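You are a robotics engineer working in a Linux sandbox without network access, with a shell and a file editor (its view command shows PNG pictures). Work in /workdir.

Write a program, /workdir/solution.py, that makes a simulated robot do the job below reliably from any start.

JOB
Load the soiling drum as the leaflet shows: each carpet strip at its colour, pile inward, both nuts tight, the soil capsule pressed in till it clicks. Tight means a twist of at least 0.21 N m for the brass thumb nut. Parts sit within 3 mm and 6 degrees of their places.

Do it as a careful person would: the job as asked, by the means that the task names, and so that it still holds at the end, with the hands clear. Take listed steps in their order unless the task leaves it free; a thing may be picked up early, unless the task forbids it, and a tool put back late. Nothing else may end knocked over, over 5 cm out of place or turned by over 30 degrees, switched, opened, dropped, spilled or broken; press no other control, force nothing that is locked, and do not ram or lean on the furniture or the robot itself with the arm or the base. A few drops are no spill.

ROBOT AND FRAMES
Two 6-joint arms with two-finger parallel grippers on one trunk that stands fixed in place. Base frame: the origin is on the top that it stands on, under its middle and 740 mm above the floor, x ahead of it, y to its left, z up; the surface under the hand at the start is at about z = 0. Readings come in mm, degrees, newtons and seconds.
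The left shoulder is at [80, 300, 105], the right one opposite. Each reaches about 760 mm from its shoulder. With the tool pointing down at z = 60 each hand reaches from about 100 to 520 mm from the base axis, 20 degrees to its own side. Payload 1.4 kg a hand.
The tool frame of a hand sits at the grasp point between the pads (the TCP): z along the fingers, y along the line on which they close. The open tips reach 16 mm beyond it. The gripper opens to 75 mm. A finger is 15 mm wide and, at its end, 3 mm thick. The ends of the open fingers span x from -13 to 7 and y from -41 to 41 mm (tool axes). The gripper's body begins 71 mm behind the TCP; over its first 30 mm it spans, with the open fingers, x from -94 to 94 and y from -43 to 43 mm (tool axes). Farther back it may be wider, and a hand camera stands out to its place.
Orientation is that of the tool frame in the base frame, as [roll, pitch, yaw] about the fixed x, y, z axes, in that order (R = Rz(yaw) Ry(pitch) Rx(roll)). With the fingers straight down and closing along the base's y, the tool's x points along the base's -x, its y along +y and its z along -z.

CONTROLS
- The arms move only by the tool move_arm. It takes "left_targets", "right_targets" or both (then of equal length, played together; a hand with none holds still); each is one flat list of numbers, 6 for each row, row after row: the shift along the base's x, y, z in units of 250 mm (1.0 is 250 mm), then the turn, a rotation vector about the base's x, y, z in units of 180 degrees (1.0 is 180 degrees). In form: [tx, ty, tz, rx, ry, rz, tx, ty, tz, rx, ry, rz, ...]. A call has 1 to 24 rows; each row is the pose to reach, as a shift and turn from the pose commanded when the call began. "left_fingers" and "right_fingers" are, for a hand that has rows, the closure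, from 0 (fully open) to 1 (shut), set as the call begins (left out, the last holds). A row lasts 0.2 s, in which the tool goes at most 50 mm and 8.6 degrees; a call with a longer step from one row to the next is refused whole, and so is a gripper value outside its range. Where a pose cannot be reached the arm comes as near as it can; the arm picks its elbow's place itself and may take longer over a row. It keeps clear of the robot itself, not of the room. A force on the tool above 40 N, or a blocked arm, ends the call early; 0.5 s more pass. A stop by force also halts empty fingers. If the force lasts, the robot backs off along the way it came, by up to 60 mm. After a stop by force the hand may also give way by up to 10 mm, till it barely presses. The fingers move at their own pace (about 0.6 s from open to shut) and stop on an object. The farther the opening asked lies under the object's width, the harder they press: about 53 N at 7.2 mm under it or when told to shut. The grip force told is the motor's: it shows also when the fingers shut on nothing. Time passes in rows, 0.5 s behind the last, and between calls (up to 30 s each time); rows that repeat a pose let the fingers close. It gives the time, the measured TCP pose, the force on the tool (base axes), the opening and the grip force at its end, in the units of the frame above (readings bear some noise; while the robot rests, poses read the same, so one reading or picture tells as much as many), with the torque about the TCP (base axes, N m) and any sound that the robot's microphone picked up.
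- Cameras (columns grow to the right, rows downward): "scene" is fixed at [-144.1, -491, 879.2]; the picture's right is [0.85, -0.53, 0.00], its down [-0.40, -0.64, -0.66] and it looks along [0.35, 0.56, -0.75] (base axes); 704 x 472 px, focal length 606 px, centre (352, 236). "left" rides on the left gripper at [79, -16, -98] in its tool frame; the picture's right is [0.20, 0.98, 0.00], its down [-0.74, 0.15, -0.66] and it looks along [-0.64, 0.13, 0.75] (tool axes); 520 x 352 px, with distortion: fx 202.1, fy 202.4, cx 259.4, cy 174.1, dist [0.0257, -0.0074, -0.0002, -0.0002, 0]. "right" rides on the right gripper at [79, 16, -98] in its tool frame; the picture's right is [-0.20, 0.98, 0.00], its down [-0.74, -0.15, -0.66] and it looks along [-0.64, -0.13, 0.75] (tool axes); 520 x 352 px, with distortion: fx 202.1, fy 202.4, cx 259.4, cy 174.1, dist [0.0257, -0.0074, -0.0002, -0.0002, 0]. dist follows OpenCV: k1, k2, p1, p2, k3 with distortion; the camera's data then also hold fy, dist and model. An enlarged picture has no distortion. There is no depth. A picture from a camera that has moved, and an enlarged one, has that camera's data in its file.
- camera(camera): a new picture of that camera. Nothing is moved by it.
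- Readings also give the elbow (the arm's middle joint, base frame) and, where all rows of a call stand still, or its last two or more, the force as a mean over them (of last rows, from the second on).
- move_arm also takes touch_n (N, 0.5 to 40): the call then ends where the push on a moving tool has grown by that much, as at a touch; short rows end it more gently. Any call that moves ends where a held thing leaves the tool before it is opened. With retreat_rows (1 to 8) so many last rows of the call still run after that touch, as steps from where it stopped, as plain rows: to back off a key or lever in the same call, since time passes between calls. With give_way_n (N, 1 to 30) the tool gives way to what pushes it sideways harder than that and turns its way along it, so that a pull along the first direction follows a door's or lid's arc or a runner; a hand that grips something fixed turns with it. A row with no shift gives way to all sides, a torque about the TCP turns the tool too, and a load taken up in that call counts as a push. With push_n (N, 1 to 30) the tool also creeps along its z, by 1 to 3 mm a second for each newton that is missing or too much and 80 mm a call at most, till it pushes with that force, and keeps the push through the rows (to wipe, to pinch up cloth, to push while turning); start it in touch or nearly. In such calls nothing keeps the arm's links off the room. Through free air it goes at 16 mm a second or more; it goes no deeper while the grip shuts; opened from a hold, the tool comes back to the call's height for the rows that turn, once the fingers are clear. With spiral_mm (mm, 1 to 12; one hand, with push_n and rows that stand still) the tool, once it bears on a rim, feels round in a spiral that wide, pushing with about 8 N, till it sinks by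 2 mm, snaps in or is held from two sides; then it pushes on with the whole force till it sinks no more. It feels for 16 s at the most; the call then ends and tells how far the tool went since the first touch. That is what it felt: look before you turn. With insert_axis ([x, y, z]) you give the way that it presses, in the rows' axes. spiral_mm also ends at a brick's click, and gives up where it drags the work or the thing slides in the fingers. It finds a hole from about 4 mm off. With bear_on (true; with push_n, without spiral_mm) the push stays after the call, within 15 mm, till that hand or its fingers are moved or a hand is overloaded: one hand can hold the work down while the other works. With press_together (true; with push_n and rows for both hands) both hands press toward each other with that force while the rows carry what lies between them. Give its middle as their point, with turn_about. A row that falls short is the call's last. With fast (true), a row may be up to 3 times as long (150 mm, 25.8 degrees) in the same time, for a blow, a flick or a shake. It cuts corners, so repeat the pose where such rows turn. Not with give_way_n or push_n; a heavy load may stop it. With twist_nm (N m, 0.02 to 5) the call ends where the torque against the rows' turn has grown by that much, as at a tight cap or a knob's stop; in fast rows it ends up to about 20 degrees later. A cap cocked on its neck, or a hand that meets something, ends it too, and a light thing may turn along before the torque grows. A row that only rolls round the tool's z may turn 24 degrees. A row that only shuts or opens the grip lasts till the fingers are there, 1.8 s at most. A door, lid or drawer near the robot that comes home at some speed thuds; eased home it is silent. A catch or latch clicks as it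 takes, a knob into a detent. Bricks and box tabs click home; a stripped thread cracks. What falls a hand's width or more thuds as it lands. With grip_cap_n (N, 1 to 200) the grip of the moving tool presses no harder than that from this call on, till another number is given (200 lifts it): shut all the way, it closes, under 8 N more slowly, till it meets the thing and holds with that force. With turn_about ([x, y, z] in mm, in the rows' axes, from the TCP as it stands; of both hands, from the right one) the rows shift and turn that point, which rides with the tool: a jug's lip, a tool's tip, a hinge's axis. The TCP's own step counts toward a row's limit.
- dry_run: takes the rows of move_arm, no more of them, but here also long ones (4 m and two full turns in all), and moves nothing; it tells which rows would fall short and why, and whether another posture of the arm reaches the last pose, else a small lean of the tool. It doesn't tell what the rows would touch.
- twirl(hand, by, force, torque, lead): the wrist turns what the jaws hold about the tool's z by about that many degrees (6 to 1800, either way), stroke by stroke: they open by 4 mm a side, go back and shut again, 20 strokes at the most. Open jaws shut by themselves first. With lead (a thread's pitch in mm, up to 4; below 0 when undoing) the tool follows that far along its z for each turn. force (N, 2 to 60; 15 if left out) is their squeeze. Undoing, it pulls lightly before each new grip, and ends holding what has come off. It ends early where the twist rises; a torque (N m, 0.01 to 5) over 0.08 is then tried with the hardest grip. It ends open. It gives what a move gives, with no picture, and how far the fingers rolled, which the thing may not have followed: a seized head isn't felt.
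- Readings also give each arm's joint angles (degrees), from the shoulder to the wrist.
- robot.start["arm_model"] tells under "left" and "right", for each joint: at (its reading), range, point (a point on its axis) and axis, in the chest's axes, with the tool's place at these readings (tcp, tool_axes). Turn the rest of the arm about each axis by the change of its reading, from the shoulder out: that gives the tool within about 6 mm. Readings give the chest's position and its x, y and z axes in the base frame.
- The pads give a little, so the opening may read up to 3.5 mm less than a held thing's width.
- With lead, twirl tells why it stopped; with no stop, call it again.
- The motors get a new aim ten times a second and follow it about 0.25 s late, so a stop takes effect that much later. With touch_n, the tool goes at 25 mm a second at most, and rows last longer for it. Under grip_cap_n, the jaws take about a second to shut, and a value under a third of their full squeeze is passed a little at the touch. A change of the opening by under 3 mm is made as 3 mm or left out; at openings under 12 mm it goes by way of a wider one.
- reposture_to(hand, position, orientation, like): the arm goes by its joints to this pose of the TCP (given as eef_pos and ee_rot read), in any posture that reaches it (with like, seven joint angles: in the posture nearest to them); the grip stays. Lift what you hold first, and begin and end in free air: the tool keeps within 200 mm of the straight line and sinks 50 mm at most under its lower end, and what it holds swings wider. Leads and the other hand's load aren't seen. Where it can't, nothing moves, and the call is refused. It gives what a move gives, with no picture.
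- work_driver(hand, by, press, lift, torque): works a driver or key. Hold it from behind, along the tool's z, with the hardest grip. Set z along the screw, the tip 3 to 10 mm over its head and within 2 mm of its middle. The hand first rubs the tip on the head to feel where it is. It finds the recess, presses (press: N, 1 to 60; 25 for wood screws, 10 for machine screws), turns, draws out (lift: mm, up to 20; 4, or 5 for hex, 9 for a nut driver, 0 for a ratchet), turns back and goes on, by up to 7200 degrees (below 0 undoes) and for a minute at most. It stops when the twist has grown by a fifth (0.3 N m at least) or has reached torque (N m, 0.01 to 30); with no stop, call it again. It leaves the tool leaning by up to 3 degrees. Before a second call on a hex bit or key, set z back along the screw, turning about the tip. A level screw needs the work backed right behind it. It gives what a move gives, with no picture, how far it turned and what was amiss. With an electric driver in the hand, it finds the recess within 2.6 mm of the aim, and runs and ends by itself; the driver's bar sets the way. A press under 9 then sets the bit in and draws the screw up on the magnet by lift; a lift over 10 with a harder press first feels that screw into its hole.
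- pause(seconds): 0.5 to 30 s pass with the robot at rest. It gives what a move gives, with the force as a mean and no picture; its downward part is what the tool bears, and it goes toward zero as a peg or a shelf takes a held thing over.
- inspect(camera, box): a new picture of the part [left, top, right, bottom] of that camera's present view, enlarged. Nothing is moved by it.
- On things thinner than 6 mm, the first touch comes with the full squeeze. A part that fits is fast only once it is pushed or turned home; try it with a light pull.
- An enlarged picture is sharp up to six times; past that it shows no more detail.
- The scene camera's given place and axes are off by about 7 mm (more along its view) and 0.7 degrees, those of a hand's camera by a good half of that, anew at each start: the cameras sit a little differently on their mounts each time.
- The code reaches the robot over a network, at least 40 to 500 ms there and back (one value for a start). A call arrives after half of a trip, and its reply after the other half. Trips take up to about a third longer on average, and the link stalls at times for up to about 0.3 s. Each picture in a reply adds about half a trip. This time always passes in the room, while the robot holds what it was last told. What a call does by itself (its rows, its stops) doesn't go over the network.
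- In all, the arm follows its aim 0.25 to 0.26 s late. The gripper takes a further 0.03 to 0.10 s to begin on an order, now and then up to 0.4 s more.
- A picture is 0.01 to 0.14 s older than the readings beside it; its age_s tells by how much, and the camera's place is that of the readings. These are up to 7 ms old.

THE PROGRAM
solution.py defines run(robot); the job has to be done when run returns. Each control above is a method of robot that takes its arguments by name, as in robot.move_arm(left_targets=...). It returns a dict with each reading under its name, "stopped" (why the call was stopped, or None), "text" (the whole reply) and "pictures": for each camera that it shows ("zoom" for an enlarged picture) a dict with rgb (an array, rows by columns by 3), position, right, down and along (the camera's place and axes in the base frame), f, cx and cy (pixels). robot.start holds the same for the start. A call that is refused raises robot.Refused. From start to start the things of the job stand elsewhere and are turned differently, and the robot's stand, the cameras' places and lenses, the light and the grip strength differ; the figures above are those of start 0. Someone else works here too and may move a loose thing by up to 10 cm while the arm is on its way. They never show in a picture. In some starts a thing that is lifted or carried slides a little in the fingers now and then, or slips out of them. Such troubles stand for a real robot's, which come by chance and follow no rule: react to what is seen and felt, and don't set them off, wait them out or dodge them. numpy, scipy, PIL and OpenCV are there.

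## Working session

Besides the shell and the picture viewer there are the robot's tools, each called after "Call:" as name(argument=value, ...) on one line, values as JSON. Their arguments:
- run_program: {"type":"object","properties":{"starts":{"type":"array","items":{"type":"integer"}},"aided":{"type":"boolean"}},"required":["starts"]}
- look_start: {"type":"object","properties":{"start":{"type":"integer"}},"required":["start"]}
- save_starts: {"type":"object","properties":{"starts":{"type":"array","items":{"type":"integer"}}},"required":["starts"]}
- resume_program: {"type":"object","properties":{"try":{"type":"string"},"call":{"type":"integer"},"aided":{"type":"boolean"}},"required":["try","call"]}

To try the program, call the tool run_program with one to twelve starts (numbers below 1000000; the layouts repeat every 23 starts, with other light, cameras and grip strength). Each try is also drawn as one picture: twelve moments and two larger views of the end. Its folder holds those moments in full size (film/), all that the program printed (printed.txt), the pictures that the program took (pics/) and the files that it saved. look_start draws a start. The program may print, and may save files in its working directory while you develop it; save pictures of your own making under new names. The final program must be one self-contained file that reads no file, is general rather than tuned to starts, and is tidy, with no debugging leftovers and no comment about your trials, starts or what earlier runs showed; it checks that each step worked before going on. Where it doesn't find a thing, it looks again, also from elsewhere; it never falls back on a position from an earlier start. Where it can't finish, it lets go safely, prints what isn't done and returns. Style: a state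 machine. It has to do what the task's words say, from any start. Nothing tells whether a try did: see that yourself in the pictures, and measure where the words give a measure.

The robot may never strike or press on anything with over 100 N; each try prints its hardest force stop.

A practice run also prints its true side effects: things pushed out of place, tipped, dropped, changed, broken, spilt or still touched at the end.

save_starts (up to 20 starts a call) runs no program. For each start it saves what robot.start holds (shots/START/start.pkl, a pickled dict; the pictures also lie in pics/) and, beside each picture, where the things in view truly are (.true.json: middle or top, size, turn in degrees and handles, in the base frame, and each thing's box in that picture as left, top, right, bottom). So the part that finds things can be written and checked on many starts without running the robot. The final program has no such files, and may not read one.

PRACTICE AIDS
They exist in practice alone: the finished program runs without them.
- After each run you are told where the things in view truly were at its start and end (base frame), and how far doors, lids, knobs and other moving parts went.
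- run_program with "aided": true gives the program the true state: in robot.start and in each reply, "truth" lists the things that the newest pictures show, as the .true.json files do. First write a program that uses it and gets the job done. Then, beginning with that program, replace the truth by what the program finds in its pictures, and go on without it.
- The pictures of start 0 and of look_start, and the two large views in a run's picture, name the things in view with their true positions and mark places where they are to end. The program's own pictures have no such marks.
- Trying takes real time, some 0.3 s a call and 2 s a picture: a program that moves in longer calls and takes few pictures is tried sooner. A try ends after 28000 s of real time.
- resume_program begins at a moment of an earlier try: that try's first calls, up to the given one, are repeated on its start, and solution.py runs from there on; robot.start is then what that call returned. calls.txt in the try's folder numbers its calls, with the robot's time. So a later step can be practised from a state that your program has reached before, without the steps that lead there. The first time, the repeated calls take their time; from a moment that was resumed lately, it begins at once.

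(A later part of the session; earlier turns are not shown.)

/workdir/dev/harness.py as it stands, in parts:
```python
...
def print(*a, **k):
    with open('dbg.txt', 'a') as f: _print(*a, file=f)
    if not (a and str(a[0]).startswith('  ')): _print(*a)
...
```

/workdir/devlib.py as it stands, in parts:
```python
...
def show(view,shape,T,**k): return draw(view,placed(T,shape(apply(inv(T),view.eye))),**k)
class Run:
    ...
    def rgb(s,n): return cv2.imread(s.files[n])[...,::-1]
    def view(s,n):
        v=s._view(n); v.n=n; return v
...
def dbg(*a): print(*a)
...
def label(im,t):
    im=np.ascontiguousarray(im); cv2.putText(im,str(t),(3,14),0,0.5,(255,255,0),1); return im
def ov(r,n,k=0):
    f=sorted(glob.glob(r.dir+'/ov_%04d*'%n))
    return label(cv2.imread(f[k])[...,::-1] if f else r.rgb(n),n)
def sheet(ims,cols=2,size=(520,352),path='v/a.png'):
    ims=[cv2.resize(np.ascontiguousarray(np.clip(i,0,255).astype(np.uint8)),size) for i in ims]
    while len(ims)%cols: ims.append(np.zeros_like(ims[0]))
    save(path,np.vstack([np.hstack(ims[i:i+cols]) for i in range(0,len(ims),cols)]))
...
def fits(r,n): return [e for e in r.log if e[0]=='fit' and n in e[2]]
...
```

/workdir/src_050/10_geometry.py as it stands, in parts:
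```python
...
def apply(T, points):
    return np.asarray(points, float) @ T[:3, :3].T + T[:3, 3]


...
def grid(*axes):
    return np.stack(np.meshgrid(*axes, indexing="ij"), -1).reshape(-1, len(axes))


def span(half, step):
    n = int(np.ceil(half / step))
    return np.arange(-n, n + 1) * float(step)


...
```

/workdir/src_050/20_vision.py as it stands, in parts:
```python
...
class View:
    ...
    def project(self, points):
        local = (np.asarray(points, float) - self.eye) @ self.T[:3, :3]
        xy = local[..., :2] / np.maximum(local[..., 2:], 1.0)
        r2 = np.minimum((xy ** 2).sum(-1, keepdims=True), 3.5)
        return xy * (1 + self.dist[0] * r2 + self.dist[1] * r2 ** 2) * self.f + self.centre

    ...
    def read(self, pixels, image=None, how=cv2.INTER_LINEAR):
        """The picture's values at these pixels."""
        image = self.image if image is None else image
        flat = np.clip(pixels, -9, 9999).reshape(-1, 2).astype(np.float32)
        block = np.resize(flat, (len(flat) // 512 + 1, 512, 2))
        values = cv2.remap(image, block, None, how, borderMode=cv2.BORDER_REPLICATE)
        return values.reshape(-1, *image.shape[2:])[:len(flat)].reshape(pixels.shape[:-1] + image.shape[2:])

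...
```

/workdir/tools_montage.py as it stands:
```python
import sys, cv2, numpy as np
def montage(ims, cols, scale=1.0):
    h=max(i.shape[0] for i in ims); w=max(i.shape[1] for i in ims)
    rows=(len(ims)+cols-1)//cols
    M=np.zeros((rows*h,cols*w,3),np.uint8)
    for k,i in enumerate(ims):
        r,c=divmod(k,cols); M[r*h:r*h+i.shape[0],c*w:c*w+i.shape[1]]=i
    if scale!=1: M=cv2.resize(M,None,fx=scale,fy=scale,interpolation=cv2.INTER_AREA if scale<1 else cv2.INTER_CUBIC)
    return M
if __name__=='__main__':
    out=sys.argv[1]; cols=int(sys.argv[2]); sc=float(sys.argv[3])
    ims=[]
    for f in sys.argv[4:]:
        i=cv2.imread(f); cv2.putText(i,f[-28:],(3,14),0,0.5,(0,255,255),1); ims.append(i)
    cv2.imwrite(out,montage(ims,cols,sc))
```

```bash
cd /workdir && for s in 432 433 434 435 436 437 438 439 440 441; do echo "== $s"; grep "DROP\|\] check" runs/054_start$s/dbg.txt | cut -c1-110; done; grep -h "\] check .*\(cream\|red\|None\)$" runs/048_*/dbg.txt runs/03[67]_*/dbg.txt | awk '{print $NF, ($(NF-1)>0.9?"hi":($(NF-1)>0.7?"mid":"lo"))}' | sort | uniq -c
```

```text
== 432
  [69 125s] check [ 0.72 -0.22 -0.24  0.13 -0.    0.36] 0.9444444444444444 cream
  [96 169s] check [ 0.29 -0.57 -0.4   0.15  0.   -0.41] 1.0 cream
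DROP cream strip 3 0.02
  [117 204s] check [-0.29  0.07 -3.05 -0.    0.01  0.3 ] 0.6666666666666666 None
DROP red strip 1 -34.81
  [136 236s] check [ 0.88 -0.02 -5.43  0.02 -0.    0.29] 0.5555555555555556 None
  [229 343s] check [ 0.58 -0.1  -6.23  0.01 -0.    0.28] 0.6111111111111112 None
== 433
  [70 126s] check [ 0.47 -0.54 -0.91  0.21 -0.    0.25] 1.0 cream
DROP cream strip 2 -22.72
  [90 161s] check [ 0.76 -0.   -3.94  0.01 -0.    0.12] 0.5 None
  [114 200s] check [ 0.26 -0.77 -0.7   0.24  0.   -0.06] 1.0 cream
  [139 240s] check [-0.43  0.55  0.26 -0.18  0.02 -0.06] 0.8888888888888888 cream
  [163 278s] check [ 0.36 -0.42 -0.29  0.15  0.   -0.08] 1.0 red
  [190 319s] check [-0.41  0.82 -0.5  -0.24  0.02 -0.05] 0.8888888888888888 red
DROP red strip 3 -34.37
  [210 354s] check [-0.18  0.01 -0.82 -0.    0.01  0.07] 0.1111111111111111 cream
== 434
  [70 113s] check [ 0.85 -0.25 -0.34  0.13 -0.    0.17] 0.9444444444444444 cream
  [95 150s] check [ 0.15 -0.9  -0.72  0.25  0.   -0.36] 1.0 cream
DROP cream strip 3 0.12
  [125 192s] check [-0.26  0.1  -3.41  0.01  0.01  0.14] 0.6666666666666666 cream
  [151 229s] check [ 0.57 -0.27 -0.18  0.11  0.    0.01] 1.0 red
  [178 265s] check [-0.53  0.42  0.73 -0.14  0.02 -0.05] 0.8333333333333334 red
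DROP red strip 3 -48.03
  [200 299s] check [ 0.27 -0.19 -0.03  0.06 -0.01 -0.04] 0.2777777777777778 cream
  [229 341s] check [-0.49 -0.02 -0.75 -0.    0.02  0.05] 0.7222222222222222 red
== 435
  [69 114s] check [ 0.48 -0.55 -0.55  0.18 -0.    0.35] 0.9444444444444444 cream
DROP cream strip 2 -8.97
  [91 147s] check [ 0.75 -0.   -3.69 -0.   -0.   -0.02] 0.5555555555555556 None
  [115 181s] check [-0.38  0.03 -0.91 -0.01  0.02 -0.04] 0.7222222222222222 cream
DROP red strip 1 0.03
  [138 214s] check [ 0.66 -0.   -3.01 -0.   -0.   -0.03] 0.5 None
  [156 234s] check [ 0.37 -0.13 -5.4  -0.01  0.   -0.08] 0.6666666666666666 None
== 436
  [71 129s] check [ 0.49 -0.61 -0.66  0.16 -0.    0.13] 1.0 cream
DROP cream strip 2 -34.83
  [91 164s] check [ 0.69 -0.   -3.09 -0.   -0.   -0.1 ] 0.5555555555555556 None
  [117 206s] check [-0.35  0.95 -0.18 -0.21  0.02 -0.13] 0.8888888888888888 cream
  [143 246s] check [ 0.21 -0.53 -0.66  0.12  0.   -0.08] 1.0 red
  [167 285s] check [-0.41  1.05 -0.12 -0.23  0.02 -0.12] 0.9444444444444444 red
DROP red strip 3 0.27
  [189 324s] check [ 0.16  0.03 -0.59  0.   -0.01  0.  ] 0.1111111111111111 cream
  [284 478s] check [-0.48  0.05 -0.01 -0.02  0.02  0.02] 0.7777777777777778 cream
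== 437
DROP cream strip 1 0.18
  [69 123s] check [ 0.79  0.   -4.51 -0.   -0.   -0.06] 0.1111111111111111 None
  [254 334s] check [ 0.48 -0.05 -0.38  0.03 -0.   -0.05] 1.0 cream
  [282 375s] check [-0.3   0.79 -0.7  -0.19  0.01 -0.09] 0.8333333333333334 cream
  [308 414s] check [ 0.46 -0.64 -0.56  0.18  0.   -0.15] 1.0 red
DROP red strip 2 0.06
  [331 449s] check [-0.5   0.05 -3.01 -0.    0.02  0.27] 0.6111111111111112 None
== 438
  [68 131s] check [ 0.52  0.33 -0.49 -0.04 -0.    0.21] 1.0 cream
DROP cream strip 2 0.05
  [89 170s] check [ 0.84 -0.   -4.71  0.   -0.    0.  ] 0.5555555555555556 None
  [108 197s] check [ 0.86 -0.   -4.89 -0.   -0.   -0.04] 0.5555555555555556 None
  [147 259s] check [-0.35  0.76 -0.89 -0.16  0.02  0.08] 0.7777777777777778 cream
DROP red strip 1 0.02
  [168 297s] check [ 0.72 -0.07 -6.13 -0.   -0.    0.02] 0.4444444444444444 None
== 439
  [70 129s] check [ 0.74 -0.48 -0.65  0.16 -0.    0.18] 1.0 cream
DROP cream strip 2 -34.92
  [89 164s] check [ 0.83 -0.   -4.67 -0.   -0.   -0.04] 0.4444444444444444 None
  [321 476s] check [-0.47  0.45  0.6  -0.13  0.02 -0.11] 0.8888888888888888 cream
  [346 517s] check [ 0.52 -0.55 -0.48  0.16  0.    0.07] 1.0 red
  [373 559s] check [-0.48  0.97  0.04 -0.23  0.02 -0.13] 0.8888888888888888 red
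DROP red strip 3 0.01
  [394 597s] check [ 0.54  0.04  0.33  0.01 -0.02 -0.11] 0.16666666666666666 cream
  [480 738s] check [-0.58  0.69  0.06 -0.19  0.03  0.06] 0.8888888888888888 cream
== 440
  [68 112s] check [ 0.73 -0.35 -0.62  0.14 -0.    0.19] 1.0 cream
  [93 149s] check [ 0.23 -0.35 -0.31  0.09 -0.   -0.36] 0.8888888888888888 cream
DROP cream strip 3 -40.38
  [113 179s] check [-0.61 -0.16  1.97  0.01  0.03  0.06] 0.5555555555555556 None
  [138 215s] check [ 0.27 -0.41 -0.67  0.12 -0.   -0.08] 0.8888888888888888 red
  [165 252s] check [-0.44  0.53  0.28 -0.17  0.02 -0.04] 0.7777777777777778 red
DROP red strip 3 -32.46
  [187 287s] check [-0.32 -0.25 -0.99  0.07  0.02  0.05] 0.4444444444444444 cream
  [206 311s] check [-0.59 -0.11  0.9   0.    0.03  0.04] 0.2222222222222222 None
== 441
DROP cream strip 1 -6.55
  [64 134s] check [-0.02 -0.07 -2.08 -0.01  0.    0.  ] 0.05555555555555555 None
  [90 179s] check [ 0.44 -0.71 -0.69  0.23  0.    0.29] 1.0 cream
  [117 228s] check [ 0.42 -0.24 -0.07  0.09  0.   -0.13] 0.9444444444444444 cream
  [143 274s] check [-0.53  0.68  0.73 -0.21  0.03 -0.13] 0.9444444444444444 cream
  [169 320s] check [ 0.58 -0.1  -0.14  0.07  0.    0.12] 1.0 red
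  [196 366s] check [-0.44  0.62  0.15 -0.17  0.02  0.01] 0.8333333333333334 red
DROP red strip 3 -3.31
  [216 406s] check [-0.46  0.09 -0.4  -0.05  0.02  0.31] 0.4444444444444444 None
  [235 436s] check [-0.46 -0.04 -0.69 -0.    0.02  0.11] 0.3333333333333333 cream
     60 cream hi
     48 cream mid
     35 red hi
      2 red lo
     71 red mid
```

```bash
cd /workdir && rm -f v/a.png && python3 - <<'E'
from devlib import *
L=[(432,69),(432,96),(433,139),(433,163),(433,190),(434,229),(435,115),(436,284),
   (432,117),(435,91),(437,331),(440,113),(434,125),(440,187),(435,156),(433,210)]
ims=[]
for s,n in L:
    r=Run('054_start%d'%s); v=r.view(n); f=fits(r,n)[-1]
    im=show(v,strip_top_shape,f[4],sc=1); ims.append(label(im,'%d %d'%(s,n)))
sheet(ims,4,(390,264))
E
```

```text
(no output)
```

View /workdir/v/a.png

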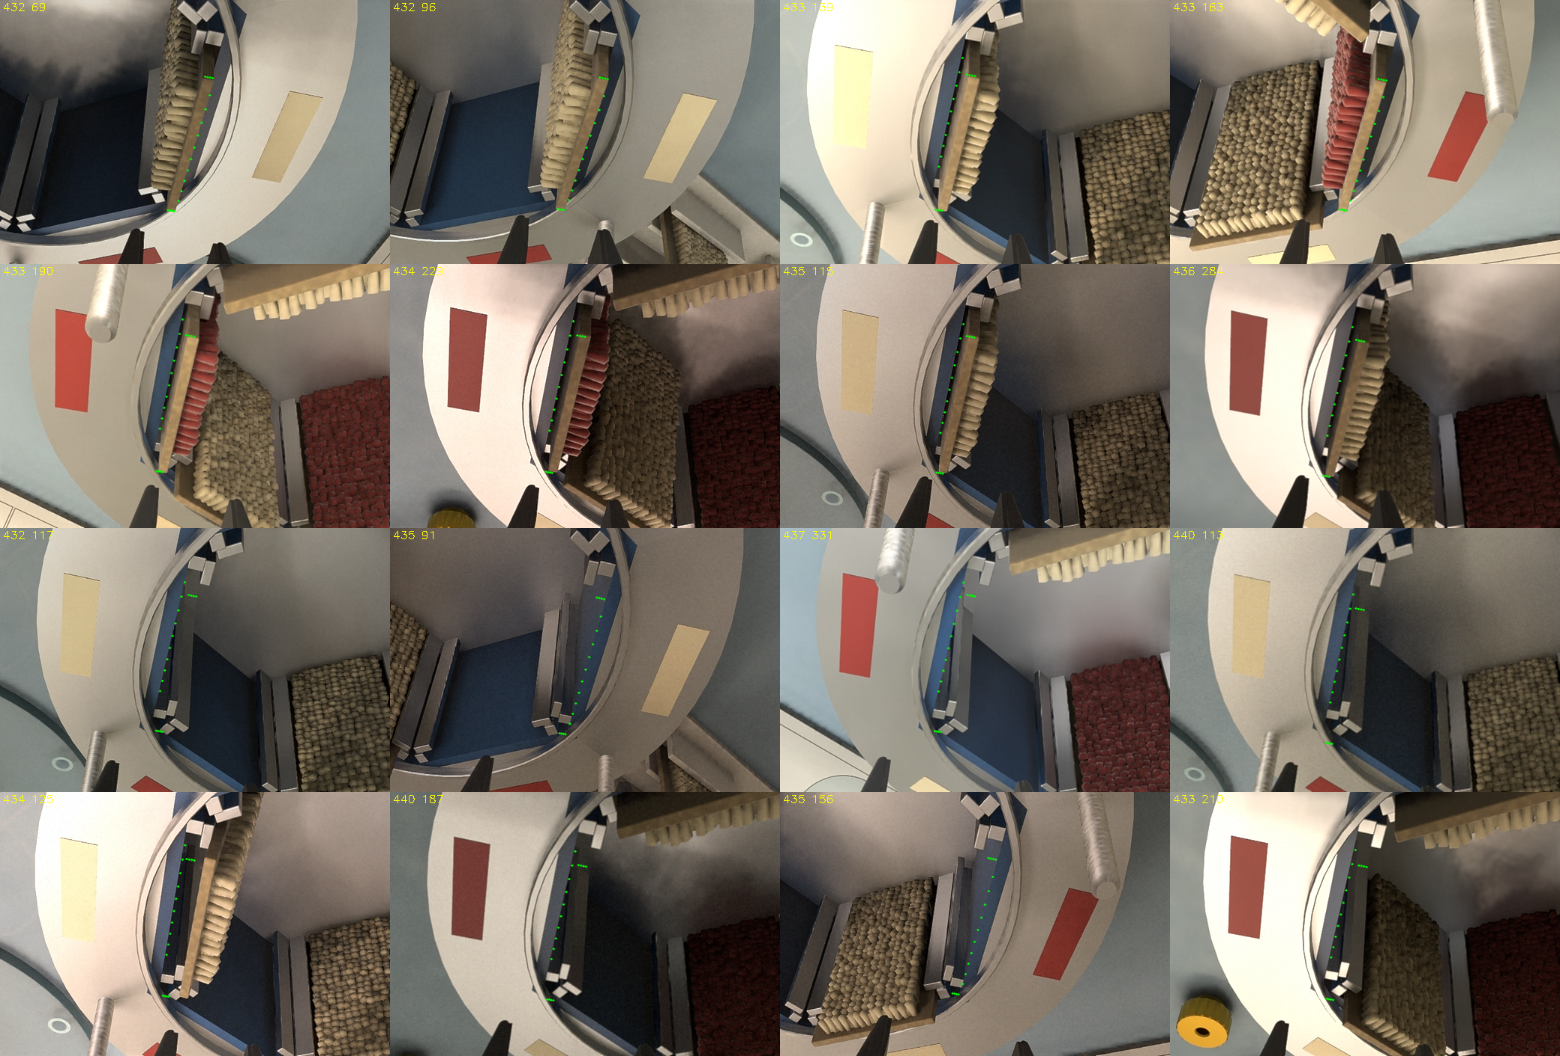

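```bash
cd /workdir && cat > v/chk.py <<'E'
from devlib import *
import re,os
rows=[]
for d in sorted(glob.glob('runs/054_*')+glob.glob('runs/048_*')+glob.glob('runs/03[67]_*')):
    r=Run(os.path.basename(d))
    for l in open(d+'/dbg.txt'):
        m=re.match(r'\s+\[(\d+) \d+s\] check \[(.*)\] (\S+) (cream|red|None)$',l)
        if not m: continue
        n=int(m[1]); v=r.view(n); T=fits(r,n)[-1][4]
        c=v.read(v.project(apply(T,grid((0,),span(20,2),(0,)))))
        w=(c[:,0]-c[:,2])/(c[:,0]+c[:,2]+20)
        f=np.median(v.read(v.project(apply(T,grid((-18,-20),span(20,4),(-14,))))),0)
        rows.append((np.median(w),np.median(w)-(f[0]-f[2])/(f[0]+f[2]+20),d[5:],n,float(m[3]),m[4],float(m[2].split()[2])))
rows.sort()
for x in rows[:45]+rows[-2:]: print('%.2f %.2f %s %d %.2f %s %.1f'%x)
E
python3 -c "exec(open('v/chk.py').read())"; grep -v "stopped\|every row\|would fall\|stops so far" runs/054_start434/dbg.txt | grep -A16 "DROP cream" | cut -c1-150
```

```text
DROP cream strip 3 0.12
cream strip 3, place: dropped
  [109 172s] == recover cream strip 3
  [111 174s] == place cream strip 3
  [114 179s] drum left [-0.2  -0.35 -0.09 -0.12  0.02 -0.02] 249 0.78
  [115 179s] held [-0.2   1.87 -6.99  4.12 -2.53  0.13] [  3.6    8.06 -92.68] 0.35 9.1
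  [117 182s] aim [ 0.24 -0.16 -0.24  0.07 -0.07 -0.23]
  [119 186s] down 45 -0.523638811578877 [ 0.8 -1.1  1.7]
  [121 189s] down 7.863703305156278 7.352646207231999 [-0.4 -0.8  1.3]
  [123 192s] == check cream strip 3
  [124 192s] drum left [-0.17 -0.27  0.49 -0.05  0.02 -0.06] 270 0.78
  [125 192s] check [-0.26  0.1  -3.41  0.01  0.01  0.14] 0.6666666666666666 cream
  [126 194s] == secure cream strip 3
  [126 194s] == find red strip 1
  [129 199s] strip [-0.56 -0.94  0.11 -0.26  0.3   0.13] 0.9285714285714286 red
  [129 199s] == pick red strip 1
  [134 208s] take red strip 1 9.6 [ 0.32  0.07 -1.    0.03  0.01 -0.04]Traceback (most recent call last):
  File "<string>", line 1, in <module>
    exec(open('v/chk.py').read())
    ~~~~^^^^^^^^^^^^^^^^^^^^^^^^^
  File "<string>", line 9, in <module>
  File "/workdir/devlib.py", line 25, in view
    v=s._view(n); v.n=n; return v
  File "/workdir/devlib.py", line 27, in _view
    e=s.meta[n]; return View(dict(e[3],rgb=s.rgb(n)),e[2])
      ~~~~~~^^^
KeyError: 72
```

```bash
cd /workdir && sed -i 's/n=int(m\[1\]); v=r.view(n)/n=int(m[1])\n        if n not in r.meta: continue\n        v=r.view(n)/' v/chk.py && python3 -c "exec(open('v/chk.py').read())"; rm -f v/a.png; python3 - <<'E'
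from devlib import *
r=Run('054_start434')
sheet([ov(r,115,0),ov(r,115,1),r.rgb(115),r.rgb(114)],2)
E
```

```text
-0.16 -0.23 054_start439 89 0.44 None -4.7
-0.15 -0.22 054_start432 229 0.61 None -6.2
-0.15 -0.22 054_start432 136 0.56 None -5.4
-0.14 -0.23 054_start438 168 0.44 None -6.1
-0.13 -0.22 054_start438 108 0.56 None -4.9
-0.13 -0.22 054_start438 89 0.56 None -4.7
-0.10 -0.20 054_start433 90 0.50 None -3.9
-0.10 -0.18 054_start436 91 0.56 None -3.1
-0.09 -0.12 054_start437 69 0.11 None -4.5
-0.09 -0.20 054_start435 91 0.56 None -3.7
-0.09 -0.20 054_start435 156 0.67 None -5.4
-0.08 -0.19 054_start435 138 0.50 None -3.0
-0.08 -0.14 054_start434 125 0.67 cream -3.4
-0.03 -0.09 054_start441 64 0.06 None -2.1
-0.01 -0.10 054_start440 113 0.56 None 2.0
-0.00 -0.05 054_start437 331 0.61 None -3.0
-0.00 -0.08 054_start432 117 0.67 None -3.0
0.01 -0.04 054_start436 189 0.11 cream -0.6
0.04 -0.01 054_start439 394 0.17 cream 0.3
0.04 -0.03 054_start440 206 0.22 None 0.9
0.04 -0.03 054_start440 187 0.44 cream -1.0
0.04 -0.03 054_start441 235 0.33 cream -0.7
0.05 -0.03 054_start441 216 0.44 None -0.4
0.05 0.03 054_start433 210 0.11 cream -0.8
0.05 0.03 054_start434 200 0.28 cream -0.0
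0.18 0.18 036_start139 201 0.83 red 0.7
0.18 -0.02 048_start3 206 0.78 red 0.4
0.18 0.18 048_start171 208 0.78 red -0.4
0.19 0.15 036_start139 121 0.83 cream 0.5
0.19 0.15 036_start134 176 0.83 red 0.6
0.19 0.17 036_start134 125 0.89 cream -0.3
0.19 0.17 036_start134 203 0.78 red 0.6
0.19 0.16 036_start143 203 0.89 red -0.1
0.20 0.18 048_start171 98 0.94 cream -0.7
0.20 0.18 048_start171 152 1.00 red -0.0
0.20 0.18 048_start171 125 0.94 cream 0.6
0.20 0.18 048_start171 72 0.94 cream -0.4
0.20 0.18 054_start437 282 0.83 cream -0.7
0.20 0.18 048_start171 180 0.78 red -0.6
0.20 0.16 054_start437 308 1.00 red -0.6
0.20 0.16 054_start437 254 1.00 cream -0.4
0.20 0.16 036_start139 174 0.89 red -0.2
0.20 0.15 037_start153 207 0.72 red -0.1
0.20 0.18 036_start139 70 1.00 cream -0.6
0.20 0.17 036_start134 100 1.00 cream -0.6
0.29 0.16 048_start303 148 1.00 red -0.4
0.30 0.29 048_start303 70 0.94 cream -0.7
```

View /workdir/v/a.png

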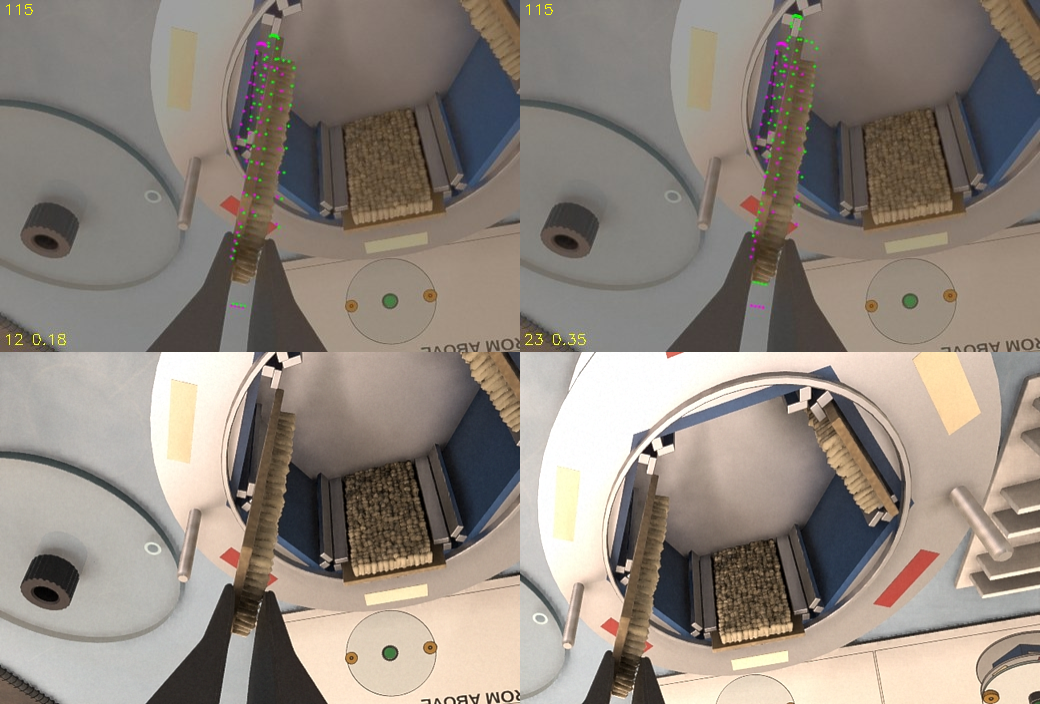

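```bash
cd /workdir && f() { grep -v "stopped\|every row\|would fall\|stops so far" runs/054_start$1/dbg.txt | grep -A$3 "$2" | grep "fit \|grasp\|take\|TRUTH\|place \[\|^[a-zA-Z]" | awk '!/TRUTH/ || !seen[$4 $5 $6 $7]++' | cut -c1-150 | head -$4; echo; }; f 433 "DROP red" 40 12; f 437 "DROP cream" 60 12;  f 438 "DROP red" 80 22; f 439 "DROP cream" 70 22; f 435 "DROP red" 30 8; grep "force on\|blocked" runs/054_start439/dbg.txt | grep -v "grown" | cut -c1-200 | head
```

```text
DROP red strip 3 -34.37
red strip 3, place: dropped
red strip 3, check: it is not in its place
red strip 3, find: it is not in the rack
  [222 371s] fit red strip 3 [342.12 399.11  25.26   1.13   6.54   4.16] 6.63812851821329 29 0.81 0.190689
  [223 371s] grasp left True [329.33 397.89  38.14] 4.047469918043081 2.03042511823094
  [223 371s] TRUTH [('red c', [352.0, 376.0, 33.0], -90, 90)]
red strip 3, draw_out: there is no free place to draw it to
  [249 403s] fit red strip 3 [356.3  397.96   5.34  -9.93   0.96   3.51] 9.977461233750882 27 0.79 0.2399244
red strip 3, find: it cannot be gripped where it lies
  [255 410s] fit red strip 3 [362.02 404.84  -3.08  -0.44  -4.85   2.52] 4.864913173925679 30 0.83 0.24245384
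red strip 3, find: it cannot be gripped where it lies

DROP cream strip 1 0.18
cream strip 1, place: dropped
cream strip 1, check: it is not in its place
cream strip 1, find: it is not in the rack
  [81 138s] fit cream strip 1 [403.89 225.06  12.78   7.6    0.59 -16.85] 7.592251134949545 32 0.89 0.005524505
  [84 138s] grasp left True [419.99 220.72  19.38] -16.767288317900363 25.999999999999996
  [84 138s] TRUTH [('cream', [408.0, 221.0, 8.0], -109, 88)]
cream strip 1, draw_out: there is no free place to draw it to
  [110 169s] fit cream strip 1 [404.83 224.84  11.56   6.29   1.06 -16.49] 6.352876476175387 35 0.97 0.0069044875
cream strip 1, find: it cannot be gripped where it lies
  [116 175s] fit cream strip 1 [403.87 223.92  12.27   5.11   1.81 -16.64] 5.401952731743518 34 0.94 0.006543198
  [117 175s] grasp left True [418.51 220.29  19.38] -16.543877336426956 25.999999999999996

DROP red strip 1 0.02
red strip 1, place: dropped
red strip 1, check: it is not in its place
red strip 1, find: it is not in the rack
  [180 314s] fit red strip 1 [346.48 214.1   12.7   18.72 -11.02  40.01] 21.28017278312254 24 0.67 0.020466603
  [181 314s] fit red strip 1 [400.06  50.66  25.38   6.87  32.02 -42.66] 31.973292544936424 15 0.42 0.28747717
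  [184 319s] fit red strip 1 [439.05 410.73  18.12   2.73  12.67 -20.53] 12.893556044682105 24 0.8 0.00921427
  [186 319s] grasp left True [430.46 413.86  32.01] -20.569829899906424 12.893556044682105
  [186 319s] TRUTH [('cream', [329.0, 238.0, 27.0], -46, 105), ('red c', [425.0, 429.0, 13.0], -110, 79)]
  [189 325s] place [183.31 -58.19  21.  ]
  [193 334s] fit red strip 1 [435.83 411.41  18.94   3.38  11.57 -21.16] 11.98809598475628 33 0.92 0.009954978
  [195 337s] fit red strip 1 [434.9  411.62  18.2    3.04  17.03 -21.26] 17.202305924812546 27 0.75 0.025197487
red strip 1, draw_out: the fingers met something
  [208 356s] fit red strip 1 [443.39 410.69  15.8    4.63  13.78 -19.75] 14.464624182199097 25 0.69 0.0059345937
  [211 361s] fit red strip 1 [438.87 410.83  16.92   2.95  12.36 -20.45] 12.636535019458048 24 0.75 0.008648796
  [213 361s] grasp left True [415.57 419.37  34.25] -20.455813017230206 12.636535019458048
  [216 366s] place [178.76 -42.85  21.  ]
  [220 375s] fit red strip 1 [435.3  411.25  20.07   2.88  12.12 -21.11] 12.38218941775978 32 0.89 0.010871799
  [222 378s] fit red strip 1 [433.47 412.18  19.09   2.84  16.98 -21.25] 17.120636933248917 27 0.75 0.029780688
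  [228 391s] take red strip 1 0.0 [-1.82  0.28 -2.75  0.23  0.34 -0.32]
red strip 1, draw_out: the grip missed
  [236 404s] fit red strip 1 [464.97 406.1    9.83   8.17  29.28  -8.35] 30.36688217603823 19 0.53 0.007147818

DROP cream strip 2 -34.92
cream strip 2, place: dropped
cream strip 2, check: it is not in its place
cream strip 2, find: it is not in the rack
  [101 179s] fit cream strip 2 [395.63  55.99  30.47   2.99  24.62 -44.5 ] 24.173440458350555 20 0.56 0.3138105
  [102 179s] fit cream strip 2 [420.66 268.36  32.7   -2.78  23.03  -4.72] 23.185634924961175 19 0.53 0.23492432
  [105 183s] fit cream strip 2 [407.82 268.45  26.66   0.62   0.03  -4.2 ] 0.6222736368109107 33 0.92 0.1672514
  [107 183s] grasp left True [395.85 269.32  38.16] -4.199833883666765 0.0
  [107 183s] TRUTH [('cream', [400.0, 284.0, 33.0], -92, 90)]
  [110 187s] place [176.26 -51.28  13.  ]
  [114 194s] fit cream strip 2 [403.27 268.57  28.88  -0.63   1.17  -4.22] 1.3225449476743252 35 0.97 0.22739707
  [116 196s] fit cream strip 2 [402.95 268.67  28.45   1.31   0.86  -4.16] 1.5645231528045975 34 0.94 0.18149483
  [122 206s] take cream strip 2 60.0 [-0.47  1.02 -1.76  0.43 -0.01  0.  ]
cream strip 2, draw_out: the grip missed
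  [131 218s] fit cream strip 2 [380.86  71.78  23.41  18.24  37.28 -44.02] 40.43600874963689 7 0.19 0.3417107
  [132 218s] fit cream strip 2 [423.64 266.9   33.49  -0.02  24.99  -5.52] 24.97566951382058 19 0.53 0.18312836
  [135 222s] fit cream strip 2 [407.68 268.24  27.03   0.22   0.24  -4.03] 0.3285233201767986 34 0.94 0.16383281
  [137 222s] grasp left True [427.63 266.83  38.53] -4.034244614779472 0.0
  [140 226s] place [ 227.18 -101.34   13.  ]
  [144 234s] fit cream strip 2 [403.22 268.74  29.15  -0.04  -0.35  -4.1 ] 0.3540954112460694 35 0.97 0.18802929
  [146 236s] fit cream strip 2 [402.99 268.81  28.95   1.63  -0.06  -4.05] 1.6271410719194013 34 0.94 0.16533843
  [152 245s] take cream strip 2 60.0 [-0.08  0.38 -2.62  0.45  0.01 -0.18]

DROP red strip 1 0.03
red strip 1, place: dropped
red strip 1, check: it is not in its place
red strip 1, find: it is not in the rack
  [150 228s] fit red strip 1 [421.04 423.2   13.44  -7.65   1.68 -24.73] 7.773716356365764 30 0.97 0.023945773
red strip 1, find_fallen: it cannot be gripped where it lies
red strip 1, check: it is not in its place
red strip 1, find: it is not in the rack

   [125] stopped: stopped in row 3 (left hand): the force on the tool passed its limit at 40 N (the readings are from after the stop); the commanded pose is now the measured one
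   [125] stopped in row 3 (left hand): the force on the tool passed its limit at 40 N (the readings are from after the stop); the commanded pose is now the measured one
   [155] stopped: stopped in row 4 (left hand): the force on the tool passed its limit at 40 N (the readings are from after the stop); the commanded pose is now the measured one
   [155] stopped in row 4 (left hand): the force on the tool passed its limit at 40 N (the readings are from after the stop); the commanded pose is now the measured one
   [184] stopped: stopped in row 3 (left hand): the force on the tool passed its limit at 40 N (the readings are from after the stop); the commanded pose is now the measured one
   [184] stopped in row 3 (left hand): the force on the tool passed its limit at 40 N (the readings are from after the stop); the commanded pose is now the measured one
```

```bash
cd /workdir && wc -l src/*.py && cat src/52_strip.py
```

```text
  108 src/10_geometry.py
  211 src/20_vision.py
  293 src/30_things.py
  366 src/40_arm.py
  169 src/50_bench.py
  188 src/52_strip.py
  561 src/54_loose.py
  260 src/56_fasten.py
  125 src/60_job.py
 2281 total
# ---------------------------------------------------------------- the parts

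def pinch(point, yaw, lean, depth=12.0):
    """The tool pose that pinches this point, heading yaw, the fingers leaning forward."""
    return pose(point) @ rz(yaw) @ ry(-lean) @ FINGERS_DOWN @ at(z=-depth)


class Part:
    """Something to be found, picked up, put in its place and checked."""

    name = ""
    widths = (0, 0)
    stands_alone = False
    cramped = False
    fallen = False
    carry_z = SAFE_Z + 15

    def __init__(self, bench, arm):
        self.bench, self.arm = bench, arm
        self.lying = None
        self.held = None
        self.picked_at = None

    @property
    def carried(self):
        return self.arm.tool @ self.held

    def in_hand(self):
        return self.held is not None and self.widths[0] < self.arm.width < self.widths[1]

    def slid(self, reach, turn):
        """Poses that the part may have after sliding between the pads."""
        pads = self.arm.tool @ at(z=10)
        return around(pads, 1.5, reach, 1.5, reach, pitches=span(turn, 2)) @ inv(pads) @ self.carried

    def take(self, grasp, force=200.0):
        """Come down on the part with this grasp, given in its own frame, and shut the fingers."""
        arm, target = self.arm, self.lying @ grasp
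        arm.settle(at(z=16) @ target, 1.5, 2)
        if all(arm.lower(target) > 5 for _ in range(2)):
            raise Trouble("the fingers met something")
        arm.settle(target, 1.2, 2)
        arm.grip(0, force)
        dbg('take', self.name, arm.width, gap(target, arm.tool))
        self.held = inv(grasp)
        if not self.in_hand():
            raise Trouble("the grip missed")
        self.picked_at = arm.tool
        arm.load_width = self.widths[0]

    def insert(self, mouth, depth, hover=4.0):
        """Bring the part's foot from over the height mouth to depth below it. True if it went in."""
        arm = self.arm
        arm.glide(self.over(mouth + hover + 4))
        for radius in (0.0, 3.0, 4.5):
            arm.settle(self.over(mouth + hover), 0.6, 3)
            dbg('aim', gap(self.over(mouth + hover), arm.tool))
            if radius:
                arm.stir(radius, hover + 2.5)
                dbg('stirred', gap(self.over(mouth), arm.tool), arm.force)
            if arm.lower(self.over(mouth - depth), 3, 6) < depth / 2:
                return True
            dbg('held up', gap(self.over(mouth), arm.tool), arm.force)
        arm.lift(depth + 5)
        return False

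    def mend(self):
        """Set the part right if it sits nearly in its place. True if that was tried."""
        return False

    def secure(self):
        """Make the part fast in its place."""

    def let_go(self, spread=8.0):
        self.held = None
        if self.arm.width < self.widths[1]:
            self.arm.grip(self.arm.width + spread)

    def put_back(self):
        """Set the part down where it was taken."""
        arm = self.arm
        arm.rise(self.carry_z)
        arm.travel(arm.raised(self.picked_at, self.carry_z))
        arm.glide(arm.eased(at(z=45) @ self.picked_at))
        arm.lower(self.picked_at)
        self.let_go()
        self.picked_at = None
        arm.lift(40)


class Strip(Part):
    widths = (7.5, 12.5)
    carry_z = 222.0
    LEAN = 15.0

    def __init__(self, bench, colour, index):
        super().__init__(bench, bench.left)
        self.name = "%s strip %d" % (colour, index + 1)
        self.colour, self.index = colour, index
        azimuth = self.arm.azimuth(bench.drum[:3, 3])
        slots = [bench.drum @ rz(a + 60 * (colour == "red")) @ at(SLOT_R, 0, FLOOR_Z + STRIP_LENGTH) @ rz(180)
                 for a in (0, 120, 240)]
        self.slot = sorted(slots, key=lambda T: -T[:3, 1] @ heading(azimuth))[index]
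        way = np.sign(self.slot[:3, 1] @ heading(azimuth))
        self.grasp = pinch((4, 0, -8), 90 * way, self.LEAN)

    def find(self):
        bench, arm = self.bench, self.arm
        bench.take_over(arm)
        if not bench.rack:
            bench.find_rack()
        guess = bench.rack[self.colour, self.index]
        azimuth = arm.azimuth(guess[:3, 3])
        for turn in (0, 25, -25):
            yaw = azimuth + wrap(bearing(guess[:3, 0]) - azimuth, 180) + turn
            arm.travel(arm.eased(pinch(guess[:3, 3] + UP * 62, yaw, 10)))
            if turn == 0:
                arm.grip(32)
            view = arm.look(apply(guess, grid((-20, 20), (-45, 45), (-40, 10))))
            start = search(view, strip_face_shape, around(guess, 1.5, 9, 12, 0, span(4, 4)), 1.5)
            fit = Fit([(view, strip_face_shape)], guess, (5, 5, 0.5, 1, 1.5, 3), (2, 1, 0.6), start)
            dbg('strip', P6(inv(guess) @ fit.T), fit.share, pile_colour(view, fit.T))
            if fit.share > 0.6 and pile_colour(view, fit.T) == self.colour:
                self.lying = upright(fit.T)
                bench.standing.pop((self.colour, self.index), None)
                return
        self.fallen = self.lying is not None
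        raise Trouble("it is not in the rack")

    def pick(self):
        arm = self.arm
        arm.travel(arm.eased(at(z=40) @ self.lying @ self.grasp))
        self.take(self.grasp)
        arm.lift(40)

    def over(self, z):
        """The tool pose that has the strip's foot at the height z over its slot."""
        strip = self.slot @ at(z=z - FLOOR_Z)
        return self.arm.eased(strip @ inv(self.held), apply(strip, -UP * STRIP_LENGTH), 1.5)

    def measure(self):
        """See how the strip sits in the fingers."""
        arm, guess = self.arm, self.arm.tool @ inv(self.grasp)
        view = arm.look(apply(self.carried, grid((-10, 20), (-33, 33), (-94, 5)))).tints(0.4)
        fits = []
        for middle, y, z, turn in ((guess @ at(z=1.5), 3, 4.5, 3), (self.carried, 6, 9, 12)):
            start = search(view, strip_edge_shape, around(middle, 1.5, 0, y, z, (0,), span(turn, 1), span(2, 1)), 1.0)
            fits.append(Fit([(view, strip_edge_shape)], guess, (0.5, 2, 3, 4, 1.5, 0.5), (2, 1, 0.5), start, 4))
        as_gripped, slid = fits
        fit = slid if slid.share > as_gripped.share + 0.1 else as_gripped
        dbg('held', P6(inv(guess) @ fit.T), apply(inv(guess) @ fit.T, (0, 0, -86)), round(fit.share, 2), arm.width)
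        if fit.share > 0.45:
            self.held = inv(arm.tool) @ fit.T

    def place(self):
        arm = self.arm
        arm.rise(185)
        arm.travel(arm.raised(arm.tool, self.carry_z), self.over(STUD_TOP + 10))
        for _ in range(3):
            arm.glide(self.over(GUIDE_Z + 16))
            self.bench.glance(arm, True)
            self.measure()
            if self.insert(GUIDE_Z, 8):
                break
        else:
            raise Trouble("it does not enter its slot")
        tip_over_foot = apply(inv(self.held), UP * FINGERTIP)[2] + STRIP_LENGTH
        for z in (45, max(FLOOR_Z + 1.5, COLLAR_Z + 0.5 - tip_over_foot)):
            lag = arm.lower(self.over(z))
            dbg('down', z, lag, arm.force)
            if lag > 12:
                raise Trouble("it sticks in its slot")
        self.let_go()
        arm.lift(45)

    def check(self):
        arm = self.arm
        if norm(gap(arm.tool, self.slot)[:2]) > 40:
            arm.rise()
            arm.travel(arm.eased(at(z=50) @ self.slot @ self.grasp))
            arm.grip(32)
        self.bench.sight_drum(arm)
        view = arm.look(apply(self.slot, grid((-15, 20), (-35, 35), (-10, 10))))
        fit = Fit([(view.tints(), strip_top_shape)], self.slot, (0.7, 0.7, 4, 0.3, 0.3, 0.5), (3, 1.5, 0.8), contrast=4)
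        off = inv(self.slot) @ fit.T
        dbg('check', P6(off), fit.share, pile_colour(view, fit.T))
        arm.rise()
        return fit.share > 0.5 and norm(off[:3, 3]) < 4
```

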